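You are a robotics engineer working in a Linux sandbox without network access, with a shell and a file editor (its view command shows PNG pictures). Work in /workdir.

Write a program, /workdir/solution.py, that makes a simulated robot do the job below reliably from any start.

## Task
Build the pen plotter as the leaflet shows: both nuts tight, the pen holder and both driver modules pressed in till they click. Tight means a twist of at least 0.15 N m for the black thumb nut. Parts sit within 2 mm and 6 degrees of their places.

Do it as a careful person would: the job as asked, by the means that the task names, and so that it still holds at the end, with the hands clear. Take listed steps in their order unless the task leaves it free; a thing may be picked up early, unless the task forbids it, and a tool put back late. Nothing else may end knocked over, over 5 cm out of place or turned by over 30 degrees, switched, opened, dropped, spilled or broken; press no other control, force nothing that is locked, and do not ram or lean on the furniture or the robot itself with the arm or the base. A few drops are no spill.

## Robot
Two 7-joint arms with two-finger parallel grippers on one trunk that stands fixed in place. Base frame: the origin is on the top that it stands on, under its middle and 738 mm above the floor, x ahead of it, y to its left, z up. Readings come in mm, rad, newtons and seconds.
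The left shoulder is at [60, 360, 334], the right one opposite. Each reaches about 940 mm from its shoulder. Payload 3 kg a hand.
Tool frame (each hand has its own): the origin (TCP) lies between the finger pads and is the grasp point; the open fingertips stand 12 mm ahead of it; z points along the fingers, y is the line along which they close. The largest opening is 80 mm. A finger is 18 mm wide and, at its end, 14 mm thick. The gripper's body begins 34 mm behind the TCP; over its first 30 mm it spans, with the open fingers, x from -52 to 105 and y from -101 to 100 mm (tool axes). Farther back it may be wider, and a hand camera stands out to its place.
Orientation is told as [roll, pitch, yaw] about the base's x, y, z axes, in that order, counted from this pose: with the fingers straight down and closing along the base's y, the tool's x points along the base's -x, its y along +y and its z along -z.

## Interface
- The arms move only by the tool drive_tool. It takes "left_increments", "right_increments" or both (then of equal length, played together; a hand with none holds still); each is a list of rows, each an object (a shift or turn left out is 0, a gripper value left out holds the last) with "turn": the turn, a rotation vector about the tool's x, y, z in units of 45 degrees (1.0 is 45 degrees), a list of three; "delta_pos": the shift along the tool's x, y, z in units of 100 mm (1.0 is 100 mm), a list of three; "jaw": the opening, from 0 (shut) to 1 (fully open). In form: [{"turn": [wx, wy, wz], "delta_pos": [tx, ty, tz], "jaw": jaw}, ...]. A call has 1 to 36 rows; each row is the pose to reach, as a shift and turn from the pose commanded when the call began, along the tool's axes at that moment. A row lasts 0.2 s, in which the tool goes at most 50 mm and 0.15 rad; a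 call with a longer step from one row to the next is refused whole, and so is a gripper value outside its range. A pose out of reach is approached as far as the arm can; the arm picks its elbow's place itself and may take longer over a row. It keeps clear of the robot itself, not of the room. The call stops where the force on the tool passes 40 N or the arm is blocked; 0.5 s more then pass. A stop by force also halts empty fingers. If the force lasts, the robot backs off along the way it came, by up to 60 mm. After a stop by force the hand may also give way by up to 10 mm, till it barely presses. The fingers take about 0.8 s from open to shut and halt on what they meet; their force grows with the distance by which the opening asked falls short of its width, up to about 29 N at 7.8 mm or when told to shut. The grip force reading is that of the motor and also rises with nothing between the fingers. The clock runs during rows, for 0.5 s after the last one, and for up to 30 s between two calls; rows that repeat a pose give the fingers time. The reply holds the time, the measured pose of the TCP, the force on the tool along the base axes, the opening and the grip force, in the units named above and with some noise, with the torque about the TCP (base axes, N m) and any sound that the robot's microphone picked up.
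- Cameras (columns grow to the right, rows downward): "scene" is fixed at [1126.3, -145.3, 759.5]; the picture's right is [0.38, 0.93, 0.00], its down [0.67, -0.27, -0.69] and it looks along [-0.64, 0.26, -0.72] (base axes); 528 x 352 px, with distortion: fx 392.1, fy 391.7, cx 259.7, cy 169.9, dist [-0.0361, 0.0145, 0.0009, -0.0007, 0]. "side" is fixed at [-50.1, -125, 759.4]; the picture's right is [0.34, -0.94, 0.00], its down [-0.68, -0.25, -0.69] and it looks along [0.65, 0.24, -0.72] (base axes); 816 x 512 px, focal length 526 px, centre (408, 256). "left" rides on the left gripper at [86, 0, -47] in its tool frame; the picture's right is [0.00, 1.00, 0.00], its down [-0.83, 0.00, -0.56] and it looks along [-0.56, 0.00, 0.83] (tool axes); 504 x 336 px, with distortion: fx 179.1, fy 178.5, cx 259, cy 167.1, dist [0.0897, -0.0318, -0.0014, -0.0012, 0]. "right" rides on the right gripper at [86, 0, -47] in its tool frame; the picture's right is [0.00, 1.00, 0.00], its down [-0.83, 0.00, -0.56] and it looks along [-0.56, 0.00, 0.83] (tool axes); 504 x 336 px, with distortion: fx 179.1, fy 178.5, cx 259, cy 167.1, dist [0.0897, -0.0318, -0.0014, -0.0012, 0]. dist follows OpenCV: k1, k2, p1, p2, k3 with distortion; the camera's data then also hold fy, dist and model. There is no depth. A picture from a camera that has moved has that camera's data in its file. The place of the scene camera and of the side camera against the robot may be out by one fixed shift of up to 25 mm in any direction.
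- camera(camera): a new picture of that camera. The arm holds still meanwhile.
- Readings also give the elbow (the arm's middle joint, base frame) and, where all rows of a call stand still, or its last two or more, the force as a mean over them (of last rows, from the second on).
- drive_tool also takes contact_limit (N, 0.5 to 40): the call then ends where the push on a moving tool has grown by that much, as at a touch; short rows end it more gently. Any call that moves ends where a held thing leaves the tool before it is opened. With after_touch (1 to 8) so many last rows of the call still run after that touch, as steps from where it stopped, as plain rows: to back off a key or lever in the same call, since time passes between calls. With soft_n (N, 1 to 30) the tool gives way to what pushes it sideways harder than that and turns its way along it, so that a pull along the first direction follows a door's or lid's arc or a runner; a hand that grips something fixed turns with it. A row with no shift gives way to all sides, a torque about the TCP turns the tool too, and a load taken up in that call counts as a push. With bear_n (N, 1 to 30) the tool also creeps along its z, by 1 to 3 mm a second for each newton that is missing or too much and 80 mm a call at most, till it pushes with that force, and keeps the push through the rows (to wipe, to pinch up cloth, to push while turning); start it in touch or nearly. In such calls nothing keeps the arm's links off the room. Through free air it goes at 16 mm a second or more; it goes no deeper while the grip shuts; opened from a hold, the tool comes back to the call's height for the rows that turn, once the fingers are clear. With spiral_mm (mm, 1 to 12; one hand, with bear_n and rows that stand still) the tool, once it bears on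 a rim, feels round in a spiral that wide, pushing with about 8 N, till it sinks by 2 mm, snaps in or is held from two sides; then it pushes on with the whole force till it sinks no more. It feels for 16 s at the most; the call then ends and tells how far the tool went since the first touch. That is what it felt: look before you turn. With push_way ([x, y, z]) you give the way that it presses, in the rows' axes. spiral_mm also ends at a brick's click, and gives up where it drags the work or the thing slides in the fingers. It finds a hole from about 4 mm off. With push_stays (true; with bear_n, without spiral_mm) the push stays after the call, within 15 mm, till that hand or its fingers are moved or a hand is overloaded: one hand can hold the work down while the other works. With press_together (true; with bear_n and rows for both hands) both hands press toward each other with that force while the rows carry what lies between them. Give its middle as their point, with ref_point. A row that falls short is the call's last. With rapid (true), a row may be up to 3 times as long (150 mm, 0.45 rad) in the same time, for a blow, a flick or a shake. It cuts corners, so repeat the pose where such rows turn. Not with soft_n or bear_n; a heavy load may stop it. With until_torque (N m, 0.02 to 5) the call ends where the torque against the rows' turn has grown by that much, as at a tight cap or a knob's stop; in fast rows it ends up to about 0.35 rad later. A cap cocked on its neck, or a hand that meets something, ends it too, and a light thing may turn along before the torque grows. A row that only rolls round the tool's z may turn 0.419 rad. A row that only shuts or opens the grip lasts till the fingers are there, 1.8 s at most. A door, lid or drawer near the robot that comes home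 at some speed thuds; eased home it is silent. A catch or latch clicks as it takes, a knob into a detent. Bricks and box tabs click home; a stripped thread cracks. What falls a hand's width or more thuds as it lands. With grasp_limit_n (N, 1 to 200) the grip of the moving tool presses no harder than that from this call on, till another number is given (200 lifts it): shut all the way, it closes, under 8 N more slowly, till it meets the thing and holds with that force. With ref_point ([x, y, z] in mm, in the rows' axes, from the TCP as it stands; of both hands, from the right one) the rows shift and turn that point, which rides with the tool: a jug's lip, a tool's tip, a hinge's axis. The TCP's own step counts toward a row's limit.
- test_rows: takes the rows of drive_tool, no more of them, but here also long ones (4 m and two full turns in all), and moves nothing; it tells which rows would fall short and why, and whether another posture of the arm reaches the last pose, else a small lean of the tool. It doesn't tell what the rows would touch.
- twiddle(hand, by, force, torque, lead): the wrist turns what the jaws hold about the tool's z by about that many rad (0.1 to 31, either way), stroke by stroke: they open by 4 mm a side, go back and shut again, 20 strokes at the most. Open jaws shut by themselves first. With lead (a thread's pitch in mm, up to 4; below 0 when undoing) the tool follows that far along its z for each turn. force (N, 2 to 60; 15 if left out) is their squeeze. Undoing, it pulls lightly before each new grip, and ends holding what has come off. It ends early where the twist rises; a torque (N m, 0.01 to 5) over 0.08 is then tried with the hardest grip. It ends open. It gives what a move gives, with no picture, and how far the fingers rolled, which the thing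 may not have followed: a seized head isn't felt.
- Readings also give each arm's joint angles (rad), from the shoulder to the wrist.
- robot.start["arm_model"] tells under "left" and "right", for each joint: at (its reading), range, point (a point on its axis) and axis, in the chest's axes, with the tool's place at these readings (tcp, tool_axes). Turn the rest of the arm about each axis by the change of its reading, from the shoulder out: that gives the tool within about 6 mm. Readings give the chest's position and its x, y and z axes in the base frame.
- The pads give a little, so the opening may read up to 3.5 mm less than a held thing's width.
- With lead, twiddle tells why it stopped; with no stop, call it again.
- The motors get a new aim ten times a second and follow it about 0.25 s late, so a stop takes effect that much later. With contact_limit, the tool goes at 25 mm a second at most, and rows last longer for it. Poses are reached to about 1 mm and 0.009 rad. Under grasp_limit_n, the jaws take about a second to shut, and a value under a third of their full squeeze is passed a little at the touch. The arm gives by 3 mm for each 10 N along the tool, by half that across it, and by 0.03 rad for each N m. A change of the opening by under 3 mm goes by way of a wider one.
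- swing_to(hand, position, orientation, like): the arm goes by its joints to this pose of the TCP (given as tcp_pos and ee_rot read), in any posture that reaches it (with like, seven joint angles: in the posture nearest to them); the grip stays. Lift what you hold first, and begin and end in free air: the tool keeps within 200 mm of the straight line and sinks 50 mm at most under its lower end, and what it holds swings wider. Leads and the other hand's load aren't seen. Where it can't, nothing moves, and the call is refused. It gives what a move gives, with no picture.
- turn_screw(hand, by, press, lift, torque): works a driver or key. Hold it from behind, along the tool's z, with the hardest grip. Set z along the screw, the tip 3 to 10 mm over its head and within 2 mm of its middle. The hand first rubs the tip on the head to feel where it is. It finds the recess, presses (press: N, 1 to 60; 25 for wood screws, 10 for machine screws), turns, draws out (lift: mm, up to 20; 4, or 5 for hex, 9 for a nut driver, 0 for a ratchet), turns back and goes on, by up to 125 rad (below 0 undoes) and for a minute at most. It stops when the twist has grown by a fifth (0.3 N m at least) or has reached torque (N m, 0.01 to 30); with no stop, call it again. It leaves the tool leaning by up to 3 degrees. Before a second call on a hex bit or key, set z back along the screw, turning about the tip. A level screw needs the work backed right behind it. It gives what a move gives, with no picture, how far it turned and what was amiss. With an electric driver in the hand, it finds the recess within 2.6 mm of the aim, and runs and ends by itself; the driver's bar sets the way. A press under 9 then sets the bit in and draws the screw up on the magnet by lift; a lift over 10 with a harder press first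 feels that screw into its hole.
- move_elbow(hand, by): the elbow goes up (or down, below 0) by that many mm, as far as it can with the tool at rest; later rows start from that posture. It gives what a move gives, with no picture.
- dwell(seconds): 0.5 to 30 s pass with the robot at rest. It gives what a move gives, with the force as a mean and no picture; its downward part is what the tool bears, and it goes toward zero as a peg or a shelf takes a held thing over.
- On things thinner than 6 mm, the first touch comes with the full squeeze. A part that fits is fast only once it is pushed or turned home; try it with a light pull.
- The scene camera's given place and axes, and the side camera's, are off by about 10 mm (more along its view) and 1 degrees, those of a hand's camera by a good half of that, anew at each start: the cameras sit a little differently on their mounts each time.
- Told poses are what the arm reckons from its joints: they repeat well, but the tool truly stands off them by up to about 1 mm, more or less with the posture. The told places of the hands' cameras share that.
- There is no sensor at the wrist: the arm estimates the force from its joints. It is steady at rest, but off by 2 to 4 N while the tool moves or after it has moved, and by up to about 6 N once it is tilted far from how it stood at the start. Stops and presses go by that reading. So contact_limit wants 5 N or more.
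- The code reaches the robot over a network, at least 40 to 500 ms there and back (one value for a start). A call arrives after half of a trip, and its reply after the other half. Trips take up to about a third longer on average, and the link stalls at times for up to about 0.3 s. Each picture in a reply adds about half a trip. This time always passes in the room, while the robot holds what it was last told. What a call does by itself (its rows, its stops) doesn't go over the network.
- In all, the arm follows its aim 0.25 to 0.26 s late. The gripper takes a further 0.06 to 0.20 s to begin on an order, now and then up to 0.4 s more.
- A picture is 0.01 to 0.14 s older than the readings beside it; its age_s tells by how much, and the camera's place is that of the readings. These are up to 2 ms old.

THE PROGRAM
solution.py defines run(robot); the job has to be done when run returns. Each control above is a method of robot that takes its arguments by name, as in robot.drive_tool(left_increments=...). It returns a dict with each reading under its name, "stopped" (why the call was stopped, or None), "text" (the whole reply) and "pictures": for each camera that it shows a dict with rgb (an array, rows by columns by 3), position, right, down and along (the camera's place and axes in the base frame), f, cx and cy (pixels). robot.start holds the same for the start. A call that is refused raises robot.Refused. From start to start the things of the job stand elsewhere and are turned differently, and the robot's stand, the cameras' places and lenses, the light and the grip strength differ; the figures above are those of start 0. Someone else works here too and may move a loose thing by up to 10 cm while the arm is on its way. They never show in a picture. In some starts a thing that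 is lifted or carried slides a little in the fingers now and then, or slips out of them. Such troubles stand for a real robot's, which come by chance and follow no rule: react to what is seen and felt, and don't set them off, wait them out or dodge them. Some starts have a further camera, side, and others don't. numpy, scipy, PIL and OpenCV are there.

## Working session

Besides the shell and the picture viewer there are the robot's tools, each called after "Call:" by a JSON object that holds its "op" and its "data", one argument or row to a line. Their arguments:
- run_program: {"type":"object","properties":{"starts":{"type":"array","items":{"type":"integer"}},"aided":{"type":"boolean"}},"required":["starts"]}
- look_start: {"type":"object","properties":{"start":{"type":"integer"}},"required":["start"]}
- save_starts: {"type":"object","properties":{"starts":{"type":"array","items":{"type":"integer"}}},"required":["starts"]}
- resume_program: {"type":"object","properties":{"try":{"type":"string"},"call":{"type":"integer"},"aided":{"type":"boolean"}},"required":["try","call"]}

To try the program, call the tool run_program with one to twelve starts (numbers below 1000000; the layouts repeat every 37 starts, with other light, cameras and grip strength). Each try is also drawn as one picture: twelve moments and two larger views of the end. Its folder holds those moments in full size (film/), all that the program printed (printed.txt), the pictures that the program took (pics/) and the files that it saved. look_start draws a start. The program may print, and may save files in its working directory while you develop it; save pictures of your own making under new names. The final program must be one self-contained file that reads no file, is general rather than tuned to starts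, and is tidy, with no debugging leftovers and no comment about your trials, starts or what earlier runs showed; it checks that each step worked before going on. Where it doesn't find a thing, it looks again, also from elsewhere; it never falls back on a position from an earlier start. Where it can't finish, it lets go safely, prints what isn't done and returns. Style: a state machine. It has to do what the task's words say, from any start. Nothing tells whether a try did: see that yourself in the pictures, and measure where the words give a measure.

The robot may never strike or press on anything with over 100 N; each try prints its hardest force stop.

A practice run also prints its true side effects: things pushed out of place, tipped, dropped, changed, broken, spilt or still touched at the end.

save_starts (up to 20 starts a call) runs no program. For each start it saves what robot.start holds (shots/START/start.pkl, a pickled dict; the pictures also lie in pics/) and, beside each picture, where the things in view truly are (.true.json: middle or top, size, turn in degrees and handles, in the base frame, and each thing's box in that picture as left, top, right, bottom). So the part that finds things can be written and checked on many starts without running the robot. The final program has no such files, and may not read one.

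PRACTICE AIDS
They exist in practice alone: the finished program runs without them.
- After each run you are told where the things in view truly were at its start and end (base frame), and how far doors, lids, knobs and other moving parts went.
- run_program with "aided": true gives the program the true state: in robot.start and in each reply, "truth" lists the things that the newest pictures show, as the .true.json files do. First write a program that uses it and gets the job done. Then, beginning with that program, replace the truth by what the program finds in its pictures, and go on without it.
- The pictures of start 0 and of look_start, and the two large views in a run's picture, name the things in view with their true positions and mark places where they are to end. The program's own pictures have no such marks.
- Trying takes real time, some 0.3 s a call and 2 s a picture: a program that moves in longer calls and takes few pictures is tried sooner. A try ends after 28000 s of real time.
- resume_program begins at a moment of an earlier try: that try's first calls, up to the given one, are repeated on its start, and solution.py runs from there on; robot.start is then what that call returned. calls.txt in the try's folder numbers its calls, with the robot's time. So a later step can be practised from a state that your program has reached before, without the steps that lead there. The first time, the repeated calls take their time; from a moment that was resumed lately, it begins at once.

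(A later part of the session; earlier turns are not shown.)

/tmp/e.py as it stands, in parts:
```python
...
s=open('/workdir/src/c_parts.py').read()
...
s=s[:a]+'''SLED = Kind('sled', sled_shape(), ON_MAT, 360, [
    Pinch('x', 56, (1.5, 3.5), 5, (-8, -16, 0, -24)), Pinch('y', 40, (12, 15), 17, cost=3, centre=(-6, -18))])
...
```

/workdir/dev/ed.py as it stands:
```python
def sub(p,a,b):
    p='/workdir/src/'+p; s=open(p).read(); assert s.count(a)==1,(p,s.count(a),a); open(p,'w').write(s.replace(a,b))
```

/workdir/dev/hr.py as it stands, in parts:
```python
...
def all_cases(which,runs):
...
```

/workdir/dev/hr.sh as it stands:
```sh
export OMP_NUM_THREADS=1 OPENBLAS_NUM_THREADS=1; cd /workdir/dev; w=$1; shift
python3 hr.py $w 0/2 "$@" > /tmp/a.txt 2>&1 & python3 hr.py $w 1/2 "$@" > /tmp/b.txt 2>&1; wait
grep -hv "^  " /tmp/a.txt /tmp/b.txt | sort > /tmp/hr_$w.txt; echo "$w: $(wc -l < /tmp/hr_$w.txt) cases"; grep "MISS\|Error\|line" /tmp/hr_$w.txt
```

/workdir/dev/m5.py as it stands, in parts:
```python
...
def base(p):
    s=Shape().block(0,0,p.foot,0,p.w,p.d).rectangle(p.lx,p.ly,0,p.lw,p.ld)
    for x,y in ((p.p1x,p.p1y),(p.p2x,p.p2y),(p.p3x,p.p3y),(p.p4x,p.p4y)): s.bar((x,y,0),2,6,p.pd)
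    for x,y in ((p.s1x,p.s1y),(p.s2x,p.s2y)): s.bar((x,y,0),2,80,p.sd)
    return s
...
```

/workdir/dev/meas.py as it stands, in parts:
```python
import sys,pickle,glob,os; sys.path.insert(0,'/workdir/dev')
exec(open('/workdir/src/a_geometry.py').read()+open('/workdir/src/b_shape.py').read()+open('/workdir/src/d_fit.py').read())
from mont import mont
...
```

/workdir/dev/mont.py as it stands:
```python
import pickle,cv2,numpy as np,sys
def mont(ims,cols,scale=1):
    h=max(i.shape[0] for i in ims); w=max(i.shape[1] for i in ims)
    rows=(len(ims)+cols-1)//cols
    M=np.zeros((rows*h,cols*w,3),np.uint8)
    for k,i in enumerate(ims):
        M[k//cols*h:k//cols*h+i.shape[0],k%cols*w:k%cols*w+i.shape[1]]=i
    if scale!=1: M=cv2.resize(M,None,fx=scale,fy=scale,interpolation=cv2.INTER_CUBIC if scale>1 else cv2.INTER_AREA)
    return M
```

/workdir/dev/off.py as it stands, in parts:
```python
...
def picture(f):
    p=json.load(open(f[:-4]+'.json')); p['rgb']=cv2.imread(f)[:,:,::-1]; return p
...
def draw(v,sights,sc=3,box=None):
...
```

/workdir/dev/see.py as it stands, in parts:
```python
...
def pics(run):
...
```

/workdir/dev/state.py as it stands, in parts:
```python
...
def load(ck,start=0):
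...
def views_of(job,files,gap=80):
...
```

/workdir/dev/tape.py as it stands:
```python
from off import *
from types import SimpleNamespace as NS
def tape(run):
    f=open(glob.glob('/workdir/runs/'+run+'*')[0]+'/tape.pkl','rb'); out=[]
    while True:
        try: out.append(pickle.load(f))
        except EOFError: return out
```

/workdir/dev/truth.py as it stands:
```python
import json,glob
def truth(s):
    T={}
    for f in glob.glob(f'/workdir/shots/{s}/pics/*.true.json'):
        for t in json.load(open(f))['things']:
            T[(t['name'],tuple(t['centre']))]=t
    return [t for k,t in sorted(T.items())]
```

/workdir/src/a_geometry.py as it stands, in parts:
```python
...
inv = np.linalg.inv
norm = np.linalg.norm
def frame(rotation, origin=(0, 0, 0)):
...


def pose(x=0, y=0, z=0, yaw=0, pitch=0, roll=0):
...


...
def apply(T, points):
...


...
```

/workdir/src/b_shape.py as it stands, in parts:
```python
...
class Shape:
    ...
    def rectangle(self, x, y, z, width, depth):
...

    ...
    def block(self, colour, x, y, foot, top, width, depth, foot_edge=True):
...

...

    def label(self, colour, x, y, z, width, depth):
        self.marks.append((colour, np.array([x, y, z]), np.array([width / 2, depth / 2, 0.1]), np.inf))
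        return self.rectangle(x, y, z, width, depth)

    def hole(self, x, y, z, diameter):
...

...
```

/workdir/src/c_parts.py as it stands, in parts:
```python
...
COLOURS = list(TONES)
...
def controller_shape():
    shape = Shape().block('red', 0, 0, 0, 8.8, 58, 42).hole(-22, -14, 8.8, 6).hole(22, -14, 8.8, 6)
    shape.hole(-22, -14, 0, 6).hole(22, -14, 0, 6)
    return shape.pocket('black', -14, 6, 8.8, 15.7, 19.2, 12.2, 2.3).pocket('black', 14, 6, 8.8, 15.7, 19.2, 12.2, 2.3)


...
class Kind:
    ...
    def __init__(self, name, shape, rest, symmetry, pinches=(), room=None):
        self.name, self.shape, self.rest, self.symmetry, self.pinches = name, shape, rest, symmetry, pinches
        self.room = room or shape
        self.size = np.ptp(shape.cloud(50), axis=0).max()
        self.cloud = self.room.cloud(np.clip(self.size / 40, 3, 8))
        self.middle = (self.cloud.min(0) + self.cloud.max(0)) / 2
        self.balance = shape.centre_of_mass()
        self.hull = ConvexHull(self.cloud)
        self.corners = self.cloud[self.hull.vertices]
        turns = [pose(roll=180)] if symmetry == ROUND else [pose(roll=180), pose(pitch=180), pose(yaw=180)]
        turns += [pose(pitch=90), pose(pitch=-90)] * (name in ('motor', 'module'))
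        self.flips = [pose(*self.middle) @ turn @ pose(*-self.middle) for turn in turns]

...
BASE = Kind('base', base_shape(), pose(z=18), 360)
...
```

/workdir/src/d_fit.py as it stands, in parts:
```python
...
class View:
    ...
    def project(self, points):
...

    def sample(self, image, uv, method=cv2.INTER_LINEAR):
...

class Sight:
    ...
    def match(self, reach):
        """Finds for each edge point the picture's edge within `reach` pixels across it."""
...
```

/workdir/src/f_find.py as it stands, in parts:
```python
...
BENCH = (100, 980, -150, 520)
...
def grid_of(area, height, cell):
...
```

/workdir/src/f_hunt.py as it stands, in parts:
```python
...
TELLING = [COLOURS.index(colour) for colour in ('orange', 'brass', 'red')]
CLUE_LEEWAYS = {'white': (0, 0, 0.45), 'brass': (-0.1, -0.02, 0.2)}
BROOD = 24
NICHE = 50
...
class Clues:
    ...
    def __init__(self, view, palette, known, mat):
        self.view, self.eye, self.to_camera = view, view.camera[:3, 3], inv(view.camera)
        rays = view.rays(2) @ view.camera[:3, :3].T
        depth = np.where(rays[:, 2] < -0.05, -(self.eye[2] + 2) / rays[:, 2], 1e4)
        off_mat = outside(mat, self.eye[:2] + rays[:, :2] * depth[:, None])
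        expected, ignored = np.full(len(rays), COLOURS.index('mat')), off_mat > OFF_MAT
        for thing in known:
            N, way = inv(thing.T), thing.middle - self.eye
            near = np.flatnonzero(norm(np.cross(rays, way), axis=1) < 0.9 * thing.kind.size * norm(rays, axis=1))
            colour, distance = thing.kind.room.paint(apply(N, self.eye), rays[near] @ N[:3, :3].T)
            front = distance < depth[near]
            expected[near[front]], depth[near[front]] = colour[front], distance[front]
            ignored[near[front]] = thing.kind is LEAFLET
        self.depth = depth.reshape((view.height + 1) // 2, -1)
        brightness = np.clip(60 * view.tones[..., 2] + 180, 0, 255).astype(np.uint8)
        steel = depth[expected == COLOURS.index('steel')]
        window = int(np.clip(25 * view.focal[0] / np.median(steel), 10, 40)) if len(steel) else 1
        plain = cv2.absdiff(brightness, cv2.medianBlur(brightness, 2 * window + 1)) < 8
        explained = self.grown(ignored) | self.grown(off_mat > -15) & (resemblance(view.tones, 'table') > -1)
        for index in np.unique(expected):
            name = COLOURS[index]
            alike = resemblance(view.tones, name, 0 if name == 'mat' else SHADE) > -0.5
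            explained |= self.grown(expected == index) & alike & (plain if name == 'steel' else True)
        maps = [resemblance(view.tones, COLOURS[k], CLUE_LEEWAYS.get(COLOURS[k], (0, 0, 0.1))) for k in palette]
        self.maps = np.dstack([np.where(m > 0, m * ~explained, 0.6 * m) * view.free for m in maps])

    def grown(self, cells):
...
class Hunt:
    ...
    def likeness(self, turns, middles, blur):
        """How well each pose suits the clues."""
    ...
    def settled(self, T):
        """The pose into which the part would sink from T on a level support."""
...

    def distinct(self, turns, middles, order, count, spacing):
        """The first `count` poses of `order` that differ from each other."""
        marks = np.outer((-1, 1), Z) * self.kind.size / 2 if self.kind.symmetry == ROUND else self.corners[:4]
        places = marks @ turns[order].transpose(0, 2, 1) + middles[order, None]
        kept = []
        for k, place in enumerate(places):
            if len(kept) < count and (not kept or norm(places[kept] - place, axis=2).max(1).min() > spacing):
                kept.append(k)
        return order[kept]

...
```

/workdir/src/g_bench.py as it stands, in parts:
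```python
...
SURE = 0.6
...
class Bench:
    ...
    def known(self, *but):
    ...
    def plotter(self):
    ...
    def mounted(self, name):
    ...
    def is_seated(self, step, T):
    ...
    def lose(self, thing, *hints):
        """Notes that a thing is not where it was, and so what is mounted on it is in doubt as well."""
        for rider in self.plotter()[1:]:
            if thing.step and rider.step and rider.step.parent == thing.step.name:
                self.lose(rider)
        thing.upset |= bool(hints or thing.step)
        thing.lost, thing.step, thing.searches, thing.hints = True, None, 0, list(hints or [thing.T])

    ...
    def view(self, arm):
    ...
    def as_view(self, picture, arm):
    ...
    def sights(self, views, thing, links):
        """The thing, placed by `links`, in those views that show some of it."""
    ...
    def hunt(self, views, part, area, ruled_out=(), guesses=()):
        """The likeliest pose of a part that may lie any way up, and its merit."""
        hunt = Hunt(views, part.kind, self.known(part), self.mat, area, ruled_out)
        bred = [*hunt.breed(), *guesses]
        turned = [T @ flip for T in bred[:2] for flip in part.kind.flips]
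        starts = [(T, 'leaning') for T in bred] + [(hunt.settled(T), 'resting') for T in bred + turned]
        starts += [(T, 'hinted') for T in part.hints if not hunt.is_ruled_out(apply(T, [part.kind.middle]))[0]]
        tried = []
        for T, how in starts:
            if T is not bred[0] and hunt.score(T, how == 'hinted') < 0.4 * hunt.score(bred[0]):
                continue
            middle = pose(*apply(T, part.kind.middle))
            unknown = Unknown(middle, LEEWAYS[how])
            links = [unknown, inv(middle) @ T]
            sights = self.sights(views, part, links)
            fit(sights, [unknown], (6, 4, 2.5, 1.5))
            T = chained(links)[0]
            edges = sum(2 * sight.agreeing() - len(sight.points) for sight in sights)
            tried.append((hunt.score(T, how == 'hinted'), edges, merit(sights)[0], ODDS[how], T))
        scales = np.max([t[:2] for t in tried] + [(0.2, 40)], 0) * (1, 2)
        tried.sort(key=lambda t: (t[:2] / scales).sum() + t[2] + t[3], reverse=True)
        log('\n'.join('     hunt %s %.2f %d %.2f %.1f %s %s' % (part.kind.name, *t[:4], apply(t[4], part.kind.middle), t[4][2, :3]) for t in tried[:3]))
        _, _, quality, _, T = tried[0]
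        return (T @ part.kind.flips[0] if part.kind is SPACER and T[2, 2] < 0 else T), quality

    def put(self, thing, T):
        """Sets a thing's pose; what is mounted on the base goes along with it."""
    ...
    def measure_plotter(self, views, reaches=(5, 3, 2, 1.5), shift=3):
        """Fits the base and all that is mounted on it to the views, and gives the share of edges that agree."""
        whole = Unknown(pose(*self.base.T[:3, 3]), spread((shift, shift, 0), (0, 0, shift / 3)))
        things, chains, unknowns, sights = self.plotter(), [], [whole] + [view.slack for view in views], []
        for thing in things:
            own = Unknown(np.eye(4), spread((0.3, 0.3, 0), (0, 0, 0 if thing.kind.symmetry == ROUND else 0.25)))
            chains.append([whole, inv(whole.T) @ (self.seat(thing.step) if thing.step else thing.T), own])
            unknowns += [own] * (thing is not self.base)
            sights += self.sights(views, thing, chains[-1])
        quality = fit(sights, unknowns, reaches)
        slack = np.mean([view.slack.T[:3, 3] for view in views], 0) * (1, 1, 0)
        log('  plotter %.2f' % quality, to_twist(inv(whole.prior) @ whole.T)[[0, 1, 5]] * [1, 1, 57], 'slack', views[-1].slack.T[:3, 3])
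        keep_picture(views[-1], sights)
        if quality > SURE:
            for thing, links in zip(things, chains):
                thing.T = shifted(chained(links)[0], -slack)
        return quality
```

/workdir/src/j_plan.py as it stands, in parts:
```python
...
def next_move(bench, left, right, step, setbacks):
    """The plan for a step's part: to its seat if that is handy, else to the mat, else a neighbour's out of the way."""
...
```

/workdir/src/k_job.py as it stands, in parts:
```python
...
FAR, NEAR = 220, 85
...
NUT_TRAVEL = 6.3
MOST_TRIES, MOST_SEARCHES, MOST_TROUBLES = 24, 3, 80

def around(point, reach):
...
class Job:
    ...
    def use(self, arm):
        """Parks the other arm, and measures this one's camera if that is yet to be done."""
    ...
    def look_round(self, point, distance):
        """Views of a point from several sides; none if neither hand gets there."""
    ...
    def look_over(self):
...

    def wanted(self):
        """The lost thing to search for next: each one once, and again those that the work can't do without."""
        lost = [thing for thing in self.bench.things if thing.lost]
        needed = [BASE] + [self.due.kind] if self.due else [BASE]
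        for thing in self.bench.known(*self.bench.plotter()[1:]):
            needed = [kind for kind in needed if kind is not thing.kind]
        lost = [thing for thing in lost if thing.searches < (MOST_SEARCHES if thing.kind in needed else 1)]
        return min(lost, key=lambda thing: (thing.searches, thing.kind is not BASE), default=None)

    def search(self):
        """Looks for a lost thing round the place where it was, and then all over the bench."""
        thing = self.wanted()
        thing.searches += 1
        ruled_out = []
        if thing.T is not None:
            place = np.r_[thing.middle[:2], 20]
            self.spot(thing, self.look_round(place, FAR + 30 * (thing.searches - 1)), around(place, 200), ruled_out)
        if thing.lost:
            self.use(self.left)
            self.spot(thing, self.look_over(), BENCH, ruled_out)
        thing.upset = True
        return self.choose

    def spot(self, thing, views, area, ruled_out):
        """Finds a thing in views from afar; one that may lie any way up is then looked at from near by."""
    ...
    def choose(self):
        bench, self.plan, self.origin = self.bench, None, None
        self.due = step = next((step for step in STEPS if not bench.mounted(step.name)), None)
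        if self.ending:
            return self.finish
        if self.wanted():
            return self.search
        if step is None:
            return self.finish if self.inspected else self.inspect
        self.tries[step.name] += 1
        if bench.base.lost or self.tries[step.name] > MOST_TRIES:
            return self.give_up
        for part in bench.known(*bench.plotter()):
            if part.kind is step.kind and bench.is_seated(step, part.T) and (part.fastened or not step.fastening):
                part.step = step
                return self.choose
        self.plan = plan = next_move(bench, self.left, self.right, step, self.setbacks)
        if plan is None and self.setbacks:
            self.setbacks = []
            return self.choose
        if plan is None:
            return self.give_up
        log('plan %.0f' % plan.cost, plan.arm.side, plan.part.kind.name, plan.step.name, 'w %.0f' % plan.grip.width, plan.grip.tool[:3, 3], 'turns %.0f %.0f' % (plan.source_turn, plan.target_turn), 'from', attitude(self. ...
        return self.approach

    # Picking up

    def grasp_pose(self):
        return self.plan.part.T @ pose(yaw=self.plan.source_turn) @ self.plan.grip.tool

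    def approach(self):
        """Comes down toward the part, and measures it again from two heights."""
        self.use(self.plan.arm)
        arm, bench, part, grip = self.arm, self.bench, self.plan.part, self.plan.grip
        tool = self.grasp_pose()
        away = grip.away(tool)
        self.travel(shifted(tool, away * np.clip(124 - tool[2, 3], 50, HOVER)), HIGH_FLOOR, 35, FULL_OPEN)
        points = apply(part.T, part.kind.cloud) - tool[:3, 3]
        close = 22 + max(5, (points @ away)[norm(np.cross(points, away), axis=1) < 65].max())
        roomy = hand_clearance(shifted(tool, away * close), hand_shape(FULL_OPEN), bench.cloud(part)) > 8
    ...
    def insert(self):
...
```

```bash
cd /workdir/dev; export OMP_NUM_THREADS=1 OPENBLAS_NUM_THREADS=1; python3 - <<'E'
from ed import sub
sub('c_parts.py','''    shape = Shape().block('red', 0, 0, 0, 8.8, 58, 42).hole(-22, -14, 8.8, 6).hole(22, -14, 8.8, 6)
    shape.hole(-22, -14, 0, 6).hole(22, -14, 0, 6)
''','''    shape = Shape().block('plug', 0, 0, 0, 8.8, 58, 42).coat('red', 0, 0, 8.8, 59, 43, 1.6)
    shape.hole(-22, -14, 8.8, 6).hole(22, -14, 8.8, 6).hole(-22, -14, 0, 6).hole(22, -14, 0, 6)
''')
sub('b_shape.py','''    def label(self, colour, x, y, z, width, depth):
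        self.marks.append((colour, np.array([x, y, z]), np.array([width / 2, depth / 2, 0.1]), np.inf))
        return self.rectangle(x, y, z, width, depth)
''','''    def coat(self, colour, x, y, top, width, depth, thickness):
        middle, half = np.array([x, y, top - thickness / 2]), np.array([width, depth, thickness + 0.2]) / 2
        self.marks.append((colour, middle, half, np.inf))
        return self

    def label(self, colour, x, y, z, width, depth):
        return self.coat(colour, x, y, z, width, depth, 0).rectangle(x, y, z, width, depth)
''')
sub('c_parts.py','''        turns += [pose(pitch=90), pose(pitch=-90)] * (name in ('motor', 'module'))
        self.flips = [pose(*self.middle) @ turn @ pose(*-self.middle) for turn in turns]''','''        turns += [pose(pitch=90), pose(pitch=-90)] * (name in ('motor', 'module')) + [pose(yaw=90)] * (name == 'bed')
        pivot = self.balance if name in ('sled', 'gantry', 'controller') else self.middle
        self.flips = [pose(*pivot) @ turn @ pose(*-pivot) for turn in turns]''')
sub('g_bench.py','''        starts = [(T, 'leaning') for T in bred] + [(hunt.settled(T), 'resting') for T in bred + turned]
''','''        starts = [(T, 'leaning') for T in bred + turned] + [(hunt.settled(T), 'resting') for T in bred + turned]
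''')
sub('g_bench.py','''        """Notes that a thing is not where it was, and so what is mounted on it is in doubt as well."""
        for rider in self.plotter()[1:]:
            if thing.step and rider.step and rider.step.parent == thing.step.name:
                self.lose(rider)
''','''        """Notes that a thing is not where it was."""
''')
sub('k_job.py','''        lost = [thing for thing in self.bench.things if thing.lost]
        needed = [BASE] + [self.due.kind] if self.due else [BASE]
        for thing in self.bench.known(*self.bench.plotter()[1:]):
            needed = [kind for kind in needed if kind is not thing.kind]
        lost = [thing for thing in lost if thing.searches < (MOST_SEARCHES if thing.kind in needed else 1)]
        return min(lost, key=lambda thing: (thing.searches, thing.kind is not BASE), default=None)

    def search(self):
        """Looks for a lost thing round the place where it was, and then all over the bench."""
        thing = self.wanted()
        thing.searches += 1
        ruled_out = []
        if thing.T is not None:
            place = np.r_[thing.middle[:2], 20]
            self.spot(thing, self.look_round(place, FAR + 30 * (thing.searches - 1)), around(place, 200), ruled_out)
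        if thing.lost:
            self.use(self.left)
            self.spot(thing, self.look_over(), BENCH, ruled_out)
        thing.upset = True
        return self.choose
''','''        lost = [thing for thing in self.bench.things if thing.lost and
                thing.searches < (MOST_SEARCHES if thing.kind in (BASE, needed) else 1)]
        return min(lost, key=lambda thing: (thing.searches, thing.kind is not BASE), default=None)

    def search(self):
        """Looks for a lost thing round the place where it was and all over the bench, in turns the one first."""
        thing, ruled_out = self.wanted(self.due and self.due.kind), []
        thing.searches += 1
        for nearby in (thing.searches % 2, not thing.searches % 2):
            if thing.lost and nearby and thing.T is not None:
                place = np.r_[thing.middle[:2], 20]
                self.spot(thing, self.look_round(place, FAR + 20 * (thing.searches - 1)), around(place, 200), ruled_out)
            elif thing.lost and not nearby:
                self.use(self.left)
                self.spot(thing, self.look_over(), BENCH, ruled_out)
        thing.upset = True
        return self.choose
''')
sub('k_job.py','''    def wanted(self):
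        """The lost thing to search for next: each one once, and again those that the work can't do without."""''','''    def wanted(self, needed=None):
        """The lost thing to search for next: each one once, and again the base and parts of the `needed` kind."""''')
sub('k_job.py','''        if quality > SURE:
            bench.put(part, T)

    # Planning''','''        if quality > SURE + 0.1 * (part.searches < MOST_SEARCHES):
            bench.put(part, T)

    # Planning''')
sub('k_job.py','''        for part in bench.known(*bench.plotter()):
            if part.kind is step.kind and bench.is_seated(step, part.T) and (part.fastened or not step.fastening):
                part.step = step
                return self.choose
        self.plan = plan = next_move(bench, self.left, self.right, step, self.setbacks)
        if plan is None and self.setbacks:
            self.setbacks = []
            return self.choose
        if plan is None:
            return self.give_up
''','''        parts = [part for part in bench.known(*bench.plotter()) if part.kind is step.kind]
        for part in parts:
            if bench.is_seated(step, part.T) and (part.fastened or not step.fastening):
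                part.step = step
                return self.choose
        riders = [rider for rider in bench.plotter()[1:] if rider.step.parent == step.name]
        if parts and riders:
            bench.lose(riders[0])
            return self.choose
        self.plan = plan = next_move(bench, self.left, self.right, step, self.setbacks)
        if plan is None:
            return self.rethink
''')
sub('k_job.py','''        return self.approach

    # Picking up''','''        return self.approach

    def rethink(self):
        """With no move in sight: searches on, allows the grips that failed, or doubts where a fallen part was found."""
        if self.wanted(self.due.kind):
            return self.search
        if self.setbacks:
            self.setbacks = []
            return self.choose
        for part in self.bench.known(*self.bench.plotter()):
            if part.kind is self.due.kind and part.upset and part.searches < MOST_SEARCHES:
                part.lost = True
                return self.search
        return self.give_up

    # Picking up''')
sub('k_job.py','MOST_TRIES, MOST_SEARCHES, MOST_TROUBLES = 24, 3, 80','MOST_TRIES, MOST_SEARCHES, MOST_TROUBLES = 30, 4, 80')
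E
cat far.py; cat state.py
```

```text
# far.py [RUN...] : far hunts of the recorded searches
from state import *
from see import pics
import re,time
NAMES={'motor':'sled motor','spacer':'spacer tube','nut':'black thumb nut','module':'driver module','holder':'pen holder','pen':'plotter pen','bed':'paper bed','sled':'bed sled','controller':'controller board','gantry':'plotter gantry'}
def cases(runs):
    for run in runs:
        d=glob.glob('/workdir/runs/'+run+'*')[0]; P=pics(d); tp=tape(run)
        lines=open(d+'/log.txt').read().split('\n')
        for ck in sorted(glob.glob(d+'/ck/*_search.pkl')):
            n=int(os.path.basename(ck)[:3]); job=load(ck); thing=job.wanted()
            calls=sorted(c for c in P if c>n)[:3]
            if not thing.kind.pinches or len(calls)<3 or not thing.upset: continue
            cams=[t for t in tp if t[0]=='camera']; truth=[t for c in calls for t in cams[sorted(P).index(c)][2].get('truth',[]) if t['name']==NAMES[thing.kind.name]]
            truth=[t for t in truth if all(norm(o.middle-t['centre'])>8 for o in job.bench.known() if o.kind is thing.kind)]
            if not truth or any('right' in P[c].split('/')[-1] for c in calls): continue
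            yield '%s@%d'%(run,n),job,thing,[P[c] for c in calls],truth[-1]
if __name__=='__main__':
    for name,job,thing,files,truth in cases(sys.argv[1:]):
        views=views_of(job,files); t0=time.time()
        T,q=job.bench.hunt(views,thing,around(np.r_[thing.middle[:2],20],200))
        m=apply(T,thing.kind.middle); print(name,thing.kind.name,truth['centre'],truth['tilt'],'| off %.0f q%.2f lean%.0f %.1fs'%(norm(m-truth['centre']),q,lean_of(T),time.time()-t0),'MISS' if norm(m-truth['centre'])>20 else '',flush=True)
from tape import *
import types as _types
H=open('/workdir/dev/hooks.py').read(); exec(H[H.index('def _unpack'):H.index('def checkpoint')])
def keep_picture(*a): pass
def checkpoint(*a): pass
def load(ck,start=0):
    name,packed=pickle.load(open(ck,'rb'))
    job=Job(NS(start=pickle.load(open('/workdir/shots/%d/start.pkl'%start,'rb')),Refused=KeyError)); _unpack(packed,job,{})
    if isinstance(job.bench.mat,np.ndarray): job.bench.mat=ConvexHull(job.bench.mat.reshape(-1,2))
    return job
def views_of(job,files,gap=80):
    job.left.gap=gap
    return [job.bench.as_view(picture(f),job.left) for f in files]
```

```bash
cd /workdir/dev; export OMP_NUM_THREADS=1 OPENBLAS_NUM_THREADS=1; sed -i 's/thing=job.wanted()/thing=job.wanted(job.due and job.due.kind)/' far.py; timeout 560 ./hr.sh near; cat /tmp/hr_near.txt | awk '{printf "%s | ", $0}'
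```

```text
near: 68 cases
4s12@318 bed:43 q0.58 l87/43 9s MISS
4s12@367 cont:76 q0.53 l103/0 5s MISS
4s12@480 bed:7 q0.65 l121/43 6s MISS
4s12@528 bed:4 q0.46 l118/43 6s MISS
4s7@203 modu:3 q0.69 l82/0 7s MISS
9s5@61 sled:23 q0.51 l179/10 8s MISS
1s11@122 cont:1 q0.88 l13/14 8s | 1s11@151 cont:0 q0.89 l0/0 6s | 1s11@50 moto:1 q0.82 l0/0 6s | 1s11@95 bed:1 q0.86 l0/0 7s | 1s2@173 spac:1 q0.89 l89/90 6s | 1s2@208 spac:1 q0.88 l0/0 5s | 1s2@380 hold:2 q0.90 l90/90 7s | 1s2@414 hold:1 q0.92 l180/180 6s | 1s2@444 hold:0 q0.90 l90/90 5s | 1s2@474 hold:0 q0.89 l11/11 4s | 1s2@70 bed:1 q0.95 l0/0 10s | 1s3@154 moto:1 q0.85 l1/0 7s | 1s3@316 nut:1 q0.96 l0/0 3s | 1s3@383 nut:1 q0.96 l0/0 4s | 1s3@419 moto:1 q0.92 l0/0 4s | 1s3@49 moto:1 q0.82 l90/90 8s | 1s3@516 hold:1 q0.90 l0/0 5s | 1s3@568 pen:1 q0.93 l87/86 13s | 2s3@596 pen:1 q0.95 l87/86 12s | 2s3@624 pen:1 q0.97 l87/87 4s | 2s3@659 pen:1 q0.93 l73/73 9s | 2s3@691 pen:1 q0.89 l70/70 10s | 2s3@727 pen:1 q0.96 l87/87 10s | 2s3@761 pen:1 q0.96 l87/87 3s | 2s3@800 pen:1 q0.94 l87/87 3s | 2s3@832 pen:1 q0.96 l87/87 4s | 2s3@875 pen:2 q0.99 l88/87 4s | 3s3@596 pen:1 q0.91 l87/86 12s | 3s3@630 pen:1 q0.94 l87/87 4s | 4s12@116 cont:0 q0.93 l0/0 5s | 4s12@181 modu:1 q0.90 l0/0 10s | 4s12@266 gant:1 q0.93 l43/43 12s | 4s12@318 bed:43 q0.58 l87/43 9s MISS | 4s12@367 cont:76 q0.53 l103/0 5s MISS | 4s12@422 sled:1 q0.77 l0/0 7s | 4s12@436 modu:0 q0.83 l0/1 7s | 4s12@450 modu:2 q0.65 l0/0 7s | 4s12@462 moto:1 q0.78 l1/0 7s | 4s12@480 bed:7 q0.65 l121/43 6s MISS | 4s12@528 bed:4 q0.46 l118/43 6s MISS | 4s12@88 cont:1 q0.91 l15/15 10s | 4s4@115 cont:1 q0.89 l0/0 4s | 4s4@186 modu:3 q0.74 l0/5 12s | 4s4@272 gant:1 q0.90 l16/16 12s | 4s4@302 gant:0 q0.89 l0/0 11s | 4s4@411 nut:0 q0.90 l1/0 6s | 4s4@495 pen:1 q0.81 l117/117 12s | 4s4@508 bed:1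 q0.95 l22/23 11s | 4s4@520 sled:1 q0.75 l0/0 12s | 4s4@86 cont:1 q0.91 l12/13 10s | 4s7@122 bed:1 q0.92 l0/0 5s | 4s7@203 modu:3 q0.69 l82/0 7s MISS | 4s7@252 modu:1 q0.90 l90/90 6s | 4s7@283 modu:1 q0.91 l90/90 5s | 4s7@321 modu:1 q0.86 l0/0 4s | 4s7@49 moto:1 q0.89 l0/0 7s | 4s7@93 bed:1 q0.98 l24/24 9s | 9s5@145 sled:1 q0.86 l0/0 11s | 9s5@195 moto:1 q0.84 l1/0 3s | 9s5@301 modu:1 q0.93 l0/0 5s | 9s5@331 modu:1 q0.85 l90/90 4s | 9s5@362 modu:1 q0.89 l90/93 5s | 9s5@518 modu:1 q0.85 l90/90 4s | 9s5@61 sled:23 q0.51 l179/10 8s MISS | 9s5@641 modu:1 q0.78 l90/93 4s | 9s5@740 modu:0 q0.82 l1/0 4s | 9s5@840 gant:1 q0.77 l0/0 10s | 9s5@89 sled:1 q0.87 l18/18 11s | 
```

```bash
cd /workdir/dev; export OMP_NUM_THREADS=1 OPENBLAS_NUM_THREADS=1; cat > hv.py <<'E'
# hv.py near|far CASE... : verbose hunts
from hr import *
import state,tape as _t
for name,job,thing,files,truth,area in all_cases(sys.argv[1],sorted({o.split('@')[0] for o in sys.argv[2:]})):
    if name not in sys.argv[2:]: continue
    views=views_of(job,files)
    if sys.argv[1]=='near' and norm(job.bench.base.middle-truth['centre'])<200: job.bench.measure_plotter(views)
    G=type(job.bench).hunt.__globals__; G['log']=print
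    print(name,truth['centre'],truth['tilt'],truth['yaw'],[f.split('/')[-1] for f in files])
    T,q=job.bench.hunt(views,thing,area); G['log']=lambda *a:0
    ss=job.bench.sights(views,thing,[T]); [s.match(1.5) for s in ss]
    ims=[]
    for v in views:
        u,w=v.project(apply(T,[thing.kind.middle]))[0][0].astype(int); h=70
        im=draw(v,ss,3,(u-h,w-h,u+h,w+h)); ims.append(cv2.resize(im,(420,420)))
    cv2.imwrite('/workdir/v/see.png',mont(ims,3))
E
timeout 200 python hv.py near 024_start7@203; grep -B4 "hunted module 0.89 \[678" ../runs/024_start7/log.txt
```

```text
024_start7@203 [677.0, 141.0, 13.0] 0 9.0 ['248_left.png', '250_left.png', '253_left.png']
     hunt module 0.69 141 0.69 0.0 [675.94 143.51  13.91] [0.78 0.61 0.14]
     hunt module 0.72 111 0.69 0.0 [677.66 144.21  14.55] [-0.9   0.37  0.22]
     hunt module 0.73 68 0.61 0.2 [677.12 144.41  12.19] [-1.  0. -0.]
  plotter 0.92 [0.42 0.05 0.16] slack [ 0.45 -0.35 -0.23]
     hunt module 0.69 146 0.89 0.2 [678.   141.01  12.6 ] [ 0. -0.  1.]
     hunt module 0.69 149 0.73 0.0 [675.02 145.21  11.63] [-0.87  0.5  -0.02]
     hunt module 0.67 123 0.71 0.0 [677.93 139.58  10.99] [0.86 0.02 0.51]
  hunted module 0.89 [678.   141.01  12.6 ] lean 0 yaw 10
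```

View /workdir/v/see.png

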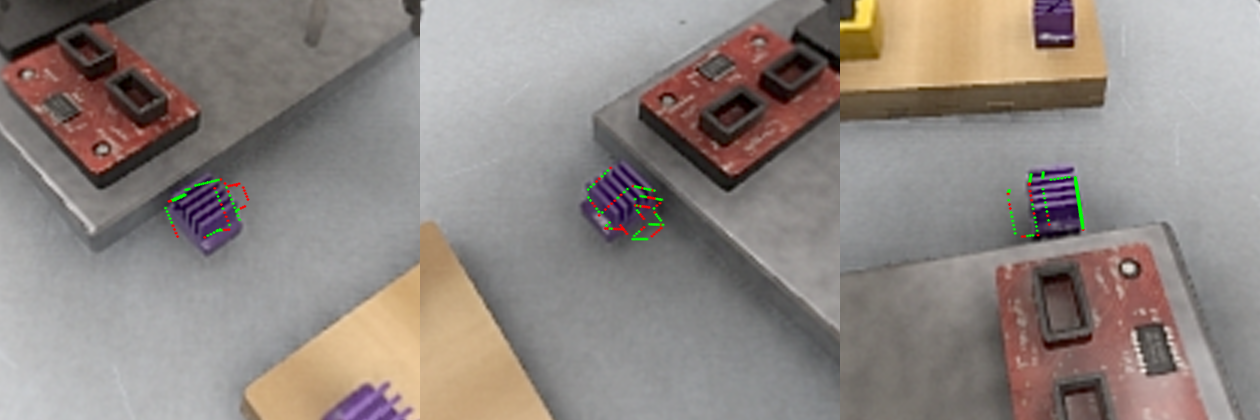

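```bash
cd /workdir/dev; export OMP_NUM_THREADS=1 OPENBLAS_NUM_THREADS=1; python3 - <<'E'
from ed import sub
sub('g_bench.py','''        starts = [(T, 'leaning') for T in bred + turned] + [(hunt.settled(T), 'resting') for T in bred + turned]
''','''        upright = [pose(*apply(bred[0], part.kind.middle), yaw) @ pose(*-part.kind.middle)
                   for yaw in range(0, part.kind.symmetry or 1, 20)]
        starts = [(T, 'leaning') for T in bred + turned]
        starts += [(hunt.settled(T), 'resting') for T in bred + turned + upright]
''')
E
timeout 200 python hv.py near 024_start7@203 024_start4@186 019_start5@61;  timeout 200 python hv.py far 024_start6@98; cp ../v/see.png ../v/a.png; timeout 200 python hv.py near 024_start12@480
```

```text
019_start5@61 [544.0, 217.0, 38.0] 10 14.0 ['090_left.png', '092_left.png', '094_left.png']
     hunt sled 0.83 24 0.51 0.0 [541.54 216.93  15.44] [ 0.01  0.   -1.  ]
     hunt sled 0.45 57 0.54 0.0 [541.27 215.46  18.44] [-0.04  0.05 -1.  ]
     hunt sled 0.66 -22 0.49 0.0 [540.42 218.47  18.54] [-0.04 -0.08 -1.  ]
024_start4@186 [590.0, 71.0, 45.0] 5 1.0 ['229_left.png', '232_left.png', '235_left.png']
     hunt module 0.63 104 0.74 0.2 [588.5   70.8   42.86] [ 0. -0.  1.]
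     hunt module 0.64 86 0.70 0.2 [588.67  70.71  43.1 ] [ 0. -0.  1.]
     hunt module 0.65 80 0.67 0.2 [589.14  70.72  44.23] [0. 0. 1.]
024_start7@203 [677.0, 141.0, 13.0] 0 9.0 ['248_left.png', '250_left.png', '253_left.png']
     hunt module 0.69 141 0.69 0.0 [675.94 143.51  13.91] [0.78 0.61 0.14]
     hunt module 0.72 111 0.69 0.0 [677.66 144.21  14.55] [-0.9   0.37  0.22]
     hunt module 0.73 68 0.61 0.2 [677.12 144.41  12.19] [-1.  0. -0.]
024_start6@98 [603.0, 36.0, 10.0] 161 4.0 ['121_left.png', '124_left.png', '126_left.png']
     hunt controller 0.76 326 0.82 0.2 [601.03  34.32   9.44] [ 0.    0.32 -0.95]
     hunt controller 0.76 330 0.80 0.0 [601.03  34.28   9.41] [-0.    0.33 -0.94]
     hunt controller 0.73 160 0.65 0.0 [601.72  35.5   10.35] [-0.    0.32 -0.95]
024_start12@480 [524.0, 148.0, 50.0] 43 -6.0 ['546_left.png', '548_left.png', '550_left.png']
     hunt bed -0.01 206 0.65 0.0 [526.04 150.77  56.47] [ 0.84 -0.15 -0.51]
     hunt bed 0.05 17 0.52 0.0 [535.61 149.26  42.83] [ 0.81 -0.49  0.34]
     hunt bed -0.02 114 0.59 0.0 [526.77 149.92  55.21] [ 0.84 -0.19 -0.51]
```

View /workdir/v/see.png

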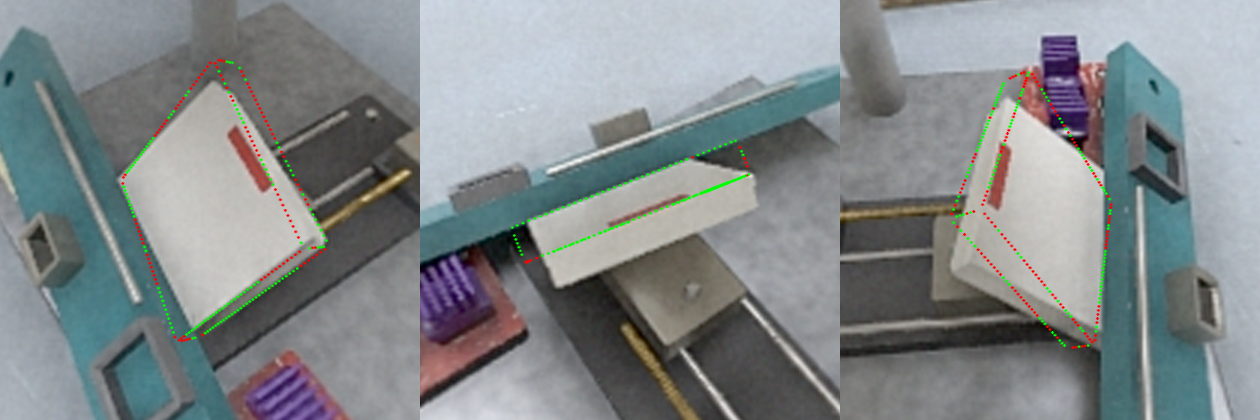

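```bash
cd /workdir/dev; export OMP_NUM_THREADS=1 OPENBLAS_NUM_THREADS=1; python3 - <<'E'
from ed import sub
sub('g_bench.py','''        upright = [pose(*apply(bred[0], part.kind.middle), yaw) @ pose(*-part.kind.middle)
                   for yaw in range(0, part.kind.symmetry or 1, 20)]
        starts = [(T, 'leaning') for T in bred + turned]
        starts += [(hunt.settled(T), 'resting') for T in bred + turned + upright]
''','''        starts = [(T, 'leaning') for T in bred + turned]
        starts += [(hunt.settled(T), 'resting') for T in bred + turned + hunt.upright(bred[0])]
''')
sub('f_hunt.py','''    def distinct(self''','''    def upright(self, T):
        """The few standing poses round the place of T that suit the clues best."""
        centred, found = pose(*-self.kind.middle), []
        for yaw in range(0, self.kind.symmetry or 1, 15):
            start = self.settled(pose(*apply(T, self.kind.middle), yaw) @ centred) @ inv(centred)
            middles = start[:3, 3] + grid_of((-6, 7, -6, 7), 0, 1.5).reshape(-1, 3)
            scores = self.likeness(np.tile(start[:3, :3], (len(middles), 1, 1)), middles, 0.5)
            found.append((scores.max(), frame(start[:3, :3], middles[scores.argmax()]) @ centred))
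        return [T for _, T in sorted(found, key=lambda f: -f[0])[:5]]

    def distinct(self''')
E
timeout 200 python hv.py near 024_start7@203
cat > /tmp/t.py <<'E'
import sys; sys.path.insert(0,'/workdir/dev')
from off import *
from see import pics
from state import load
for run,ck,calls,c,tilt in (('024_start12','480',(268,272,274,276,279,282,284),(524,150,58),0),('024_start4','508',None,(545,97,46),0),('024_start7','093',None,None,0),('021_start11','095',None,None,0),('024_start6','098',None,(517,133,48),0)):
    run='/workdir/runs/'+run; P=pics(run)
    job=load(glob.glob(run+'/ck/%s_search.pkl'%ck)[0])
    if c is None: continue
    for n in calls or [k for k in sorted(P) if k>int(ck)][:6]:
        v=job.bench.as_view(picture(P[n]),job.left)
        uv,ins=v.project(np.array([[np.add(c,(dx,dy,0)) for dx in (-6,0,6) for dy in (-2,0,2)]],float))
        B=job.bench.base.T
        st=apply(B,grid_of((-100,-40,-50,80),0,6)); u2,i2=v.project(st); t=v.sample(v.tones,u2)[i2]
        print(run[-12:],n,'bed', np.median(v.sample(v.tones,uv)[0],0).round(3), 'steel',np.percentile(t,[25,50,75],axis=0).T.round(2).tolist() if len(t) else '')
E
timeout 100 python /tmp/t.py
```

```text
024_start7@203 [677.0, 141.0, 13.0] 0 9.0 ['248_left.png', '250_left.png', '253_left.png']
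     hunt module 0.69 146 0.89 0.2 [678.   141.01  12.6 ] [ 0. -0.  1.]
     hunt module 0.69 144 0.89 0.2 [678.   141.01  12.59] [ 0. -0.  1.]
     hunt module 0.72 116 0.82 0.2 [677.81 140.89  12.47] [0. 0. 1.]
/024_start12 268 bed [0.15 0.   0.18] steel [[0.06, 0.07, 0.12], [-0.01, -0.0, 0.01], [-0.53, -0.35, -0.16]]
/024_start12 272 bed [ 0.17  0.01 -0.05] steel [[0.11, 0.13, 0.14], [-0.0, 0.01, 0.01], [-0.66, -0.58, -0.51]]
/024_start12 274 bed [ 0.17  0.01 -0.03] steel [[0.13, 0.15, 0.18], [0.0, 0.01, 0.02], [-0.84, -0.69, -0.42]]
/024_start12 276 bed [ 0.2   0.02 -0.36] steel [[0.08, 0.1, 0.14], [-0.01, 0.0, 0.02], [-0.91, -0.57, -0.44]]
/024_start12 279 bed [ 0.2   0.01 -0.29] steel [[0.13, 0.15, 0.16], [0.01, 0.01, 0.02], [-0.84, -0.73, -0.66]]
/024_start12 282 bed [0.15 0.01 0.19] steel [[0.1, 0.12, 0.13], [-0.0, 0.01, 0.01], [-0.72, -0.59, -0.52]]
/024_start12 284 bed [0.15 0.01 0.11] steel [[0.09, 0.11, 0.13], [-0.0, 0.0, 0.01], [-0.74, -0.56, -0.46]]
s/024_start4 510 bed [ 0.79  0.26 -0.44] steel [[0.02, 0.07, 0.08], [-0.01, 0.0, 0.03], [-0.87, -0.32, -0.0]]
s/024_start4 512 bed [0.14 0.01 0.13] steel [[-0.15, 0.06, 0.07], [-0.01, -0.0, 0.13], [-0.6, -0.24, 0.01]]
s/024_start4 514 bed [ 0.15  0.01 -0.06] steel [[0.1, 0.11, 1.29], [-0.0, 0.01, 0.39], [-0.81, -0.5, -0.45]]
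s/024_start4 516 bed [0.14 0.01 0.06] steel [[0.1, 0.13, 1.32], [-0.0, 0.01, 0.4], [-0.88, -0.69, -0.54]]
s/024_start4 518 bed [ 0.15  0.01 -0.07] steel [[-0.27, 0.07, 0.09], [-0.0, 0.03, 0.17], [-0.84, -0.69, -0.32]]
s/024_start4 520 bed [ 0.15  0.01 -0.02] steel [[0.07, 0.1, 0.12], [-0.0, 0.0, 0.02], [-0.84, -0.72, -0.5]]
s/024_start6 100 bed [0.16 0.01 0.16] steel [[0.06, 0.06, 0.07], [-0.01, -0.01, -0.01], [-0.16, -0.01, 0.17]]
s/024_start6 102 bed [0.12 0.01 0.34] steel [[0.08, 0.09, 0.1], [-0.01, -0.0, 0.0], [-0.29, -0.23, -0.2]]
s/024_start6 104 bed [0.16 0.01 0.19] steel [[0.1, 0.11, 0.14], [-0.01, -0.0, 0.0], [-0.48, -0.44, -0.11]]
s/024_start6 106 bed [ 0.17  0.01 -0.01] steel [[0.13, 0.15, 0.17], [0.0, 0.01, 0.01], [-0.67, -0.57, -0.23]]
s/024_start6 108 bed [ 0.21  0.02 -0.19] steel [[0.11, 0.12, 0.14], [-0.0, 0.0, 0.01], [-0.59, -0.52, -0.4]]
s/024_start6 110 bed [0.17 0.01 0.  ] steel [[0.07, 0.11, 0.16], [-0.01, 0.0, 0.01], [-0.65, -0.57, -0.13]]
```

```bash
cd /workdir/dev; export OMP_NUM_THREADS=1 OPENBLAS_NUM_THREADS=1; cat > /tmp/t.py <<'E'
import sys; sys.path.insert(0,'/workdir/dev')
from off import *
from see import pics
from state import load
for run in sorted(glob.glob('/workdir/runs/019*')+glob.glob('/workdir/runs/02[014]*')):
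    P=pics(run); cks=sorted(glob.glob(run+'/ck/*_choose.pkl')); S=[];W=[];M=[]
    for a,b in zip(cks,cks[1:]):
        job=load(a); B=job.bench
        if not B.mounted('paper bed') or B.mounted('gantry') or len(S)>40: continue
        for n in [k for k in sorted(P) if int(os.path.basename(a)[:3])<k<=int(os.path.basename(b)[:3]) and 'left' in P[k][-9:]]:
            v=B.as_view(picture(P[n]),job.left); t=cv2.GaussianBlur(v.tones,(0,0),1.5)
            for L,pts in ((S,apply(B.base.T,grid_of((-75,-45,-50,80),0,6))),(W,apply(B.mounted('paper bed').T,grid_of((-20,20,-15,15),9,5)))):
                u,i=v.project(pts); i&=v.sample(v.free,u)>0.9; x=v.sample(t,u)[i]; x=x[(abs(x[:,0]-0.13)<0.12)&(abs(x[:,1])<0.04)&(x[:,2]>-1)]
                if len(x)>20: L.append(x)
    if S and W:
        S,W=np.vstack(S),np.vstack(W); f=lambda x:np.percentile(x[:,0]+0.12*x[:,2],[2,10,50,90,98]).round(3)
        np.set_printoptions(precision=3); print(run[-12:],'steel',f(S),'bed',f(W),np.percentile(W[:,0],[5,95]),np.percentile(W[:,2],[5,95]))
E
timeout 300 python /tmp/t.py
```

```text
s/019_start1 steel [0.041 0.049 0.099 0.191 0.228] bed [0.17  0.173 0.184 0.192 0.195] [0.146 0.234] [-0.384  0.332]
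s/019_start5 steel [0.045 0.054 0.113 0.181 0.207] bed [0.128 0.128 0.168 0.183 0.186] [0.08  0.212] [-0.327  0.4  ]
/020_start18 steel [0.042 0.055 0.084 0.16  0.163] bed [0.128 0.128 0.159 0.176 0.184] [0.08  0.226] [-0.485  0.4  ]
s/020_start5 steel [0.034 0.044 0.064 0.142 0.178] bed [0.068 0.128 0.159 0.176 0.18 ] [0.08 0.22] [-0.443  0.398]
s/020_start8 steel [0.042 0.051 0.073 0.173 0.176] bed [0.064 0.154 0.166 0.179 0.185] [0.119 0.228] [-0.459  0.356]
/021_start11 steel [0.042 0.05  0.074 0.178 0.199] bed [0.111 0.149 0.173 0.191 0.195] [0.109 0.244] [-0.443  0.376]
s/021_start2 steel [0.037 0.045 0.063 0.095 0.172] bed [0.128 0.128 0.173 0.193 0.198] [0.08  0.238] [-0.378  0.4  ]
s/021_start3 steel [0.04  0.05  0.072 0.182 0.194] bed [0.128 0.128 0.179 0.195 0.201] [0.08  0.246] [-0.416  0.4  ]
/024_start12 steel [0.026 0.042 0.065 0.183 0.197] bed [0.128 0.14  0.181 0.193 0.203] [0.082 0.231] [-0.389  0.398]
s/024_start4 steel [0.042 0.048 0.069 0.162 0.173] bed [0.112 0.128 0.162 0.179 0.193] [0.08  0.223] [-0.301  0.4  ]
s/024_start6 steel [0.031 0.045 0.065 0.15  0.18 ] bed [0.145 0.15  0.172 0.18  0.192] [0.106 0.199] [-0.169  0.404]
s/024_start7 steel [0.034 0.045 0.069 0.148 0.17 ] bed [0.103 0.126 0.156 0.17  0.176] [0.079 0.226] [-0.485  0.4  ]
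```

```bash
cd /workdir/dev; export OMP_NUM_THREADS=1 OPENBLAS_NUM_THREADS=1; python3 - <<'E'
from ed import sub
sub('f_hunt.py','''CLUE_LEEWAYS = {'white': (0, 0, 0.45), 'brass': (-0.1, -0.02, 0.2)}
''','''CLUE_LEEWAYS = {'white': (0.06, 0, 0.7), 'brass': (-0.1, -0.02, 0.2)}
SHADE_WARMTH, STEEL_WARMTH = 0.12, 0.115
''')
sub('f_hunt.py','''        plain = cv2.absdiff(brightness, cv2.medianBlur(brightness, 2 * window + 1)) < 8
''','''        warm = cv2.GaussianBlur(view.tones[..., 0] + SHADE_WARMTH * view.tones[..., 2], (0, 0), 1.5) > STEEL_WARMTH
        plain = ~warm & (cv2.absdiff(brightness, cv2.medianBlur(brightness, 2 * window + 1)) < 8)
''')
sub('f_hunt.py','''        self.maps = np.dstack([np.where(m > 0, m * ~explained, 0.6 * m) * view.free for m in maps])
''','''        maps = [np.where(warm | (COLOURS[k] != 'white'), m, -1) for k, m in zip(palette, maps)]
        self.maps = np.dstack([np.where(m > 0, m * ~explained, 0.6 * m) * view.free for m in maps])
''')
E
timeout 200 python hv.py near 024_start12@480 024_start12@528 024_start4@508 021_start11@95 024_start7@93;  (timeout 500 ./hr.sh far;  cat /tmp/hr_far.txt | wc -l)
```

```text
021_start11@95 [536.0, 163.0, 45.0] 0 -12.0 ['126_left.png', '128_left.png', '131_left.png']
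     hunt bed 0.34 492 0.86 0.3 [536.82 163.75  44.56] [-0. -0.  1.]
     hunt bed 0.34 490 0.86 0.3 [536.83 163.75  44.61] [-0. -0.  1.]
     hunt bed 0.12 423 0.83 0.0 [536.81 163.74  44.76] [0.01 0.01 1.  ]
024_start12@480 [524.0, 148.0, 50.0] 43 -6.0 ['546_left.png', '548_left.png', '550_left.png']
     hunt bed 0.10 65 0.56 0.0 [525.71 150.3   53.27] [ 0.84 -0.25 -0.48]
     hunt bed 0.00 92 0.53 0.0 [528.53 153.76  50.6 ] [ 0.79  0.14 -0.6 ]
     hunt bed -0.01 95 0.52 0.0 [521.12 155.78  50.46] [-0.33  0.78  0.53]
024_start12@528 [524.0, 148.0, 50.0] 43 -6.0 ['602_left.png', '605_left.png', '607_left.png']
     hunt bed -0.03 56 0.45 0.0 [521.24 154.7   48.  ] [ 0.4   0.74 -0.55]
     hunt bed 0.13 -38 0.37 0.0 [515.31 158.3   56.99] [-0.7  -0.52 -0.5 ]
     hunt bed 0.10 -23 0.40 0.0 [516.45 151.84  39.62] [ 0.83 -0.33 -0.45]
024_start4@508 [545.0, 97.0, 42.0] 23 -1.0 ['568_left.png', '571_left.png', '573_left.png']
     hunt bed 0.74 301 0.96 0.0 [545.4   96.59  42.54] [ 0.38 -0.01  0.93]
     hunt bed 0.75 41 0.55 0.2 [545.93  96.52  41.02] [-0.  0.  1.]
     hunt bed 0.65 121 0.69 0.0 [544.04  96.37  42.37] [ 0.22  0.04 -0.98]
024_start7@93 [513.0, 124.0, 34.0] 24 9.0 ['125_left.png', '127_left.png', '130_left.png']
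     hunt bed 0.81 671 0.98 0.0 [513.48 124.02  34.38] [0.41 0.01 0.91]
     hunt bed 0.72 671 0.98 0.0 [513.48 124.02  34.38] [-0.41 -0.01  0.91]
     hunt bed 0.72 675 0.98 0.0 [513.46 124.16  34.28] [-0.41  0.02 -0.91]
far: 78 cases
1s11@331 spac:208 q0.68 l90/0 7s MISS
4s12@367 cont:118 q0.67 l180/0 7s MISS
4s4@541 moto:59 q0.79 l101/1 11s MISS
4s4@599 moto:104 q0.69 l164/1 10s MISS
4s4@654 moto:68 q0.67 l89/1 11s MISS
4s7@504 moto:202 q0.61 l138/90 14s MISS
78
```

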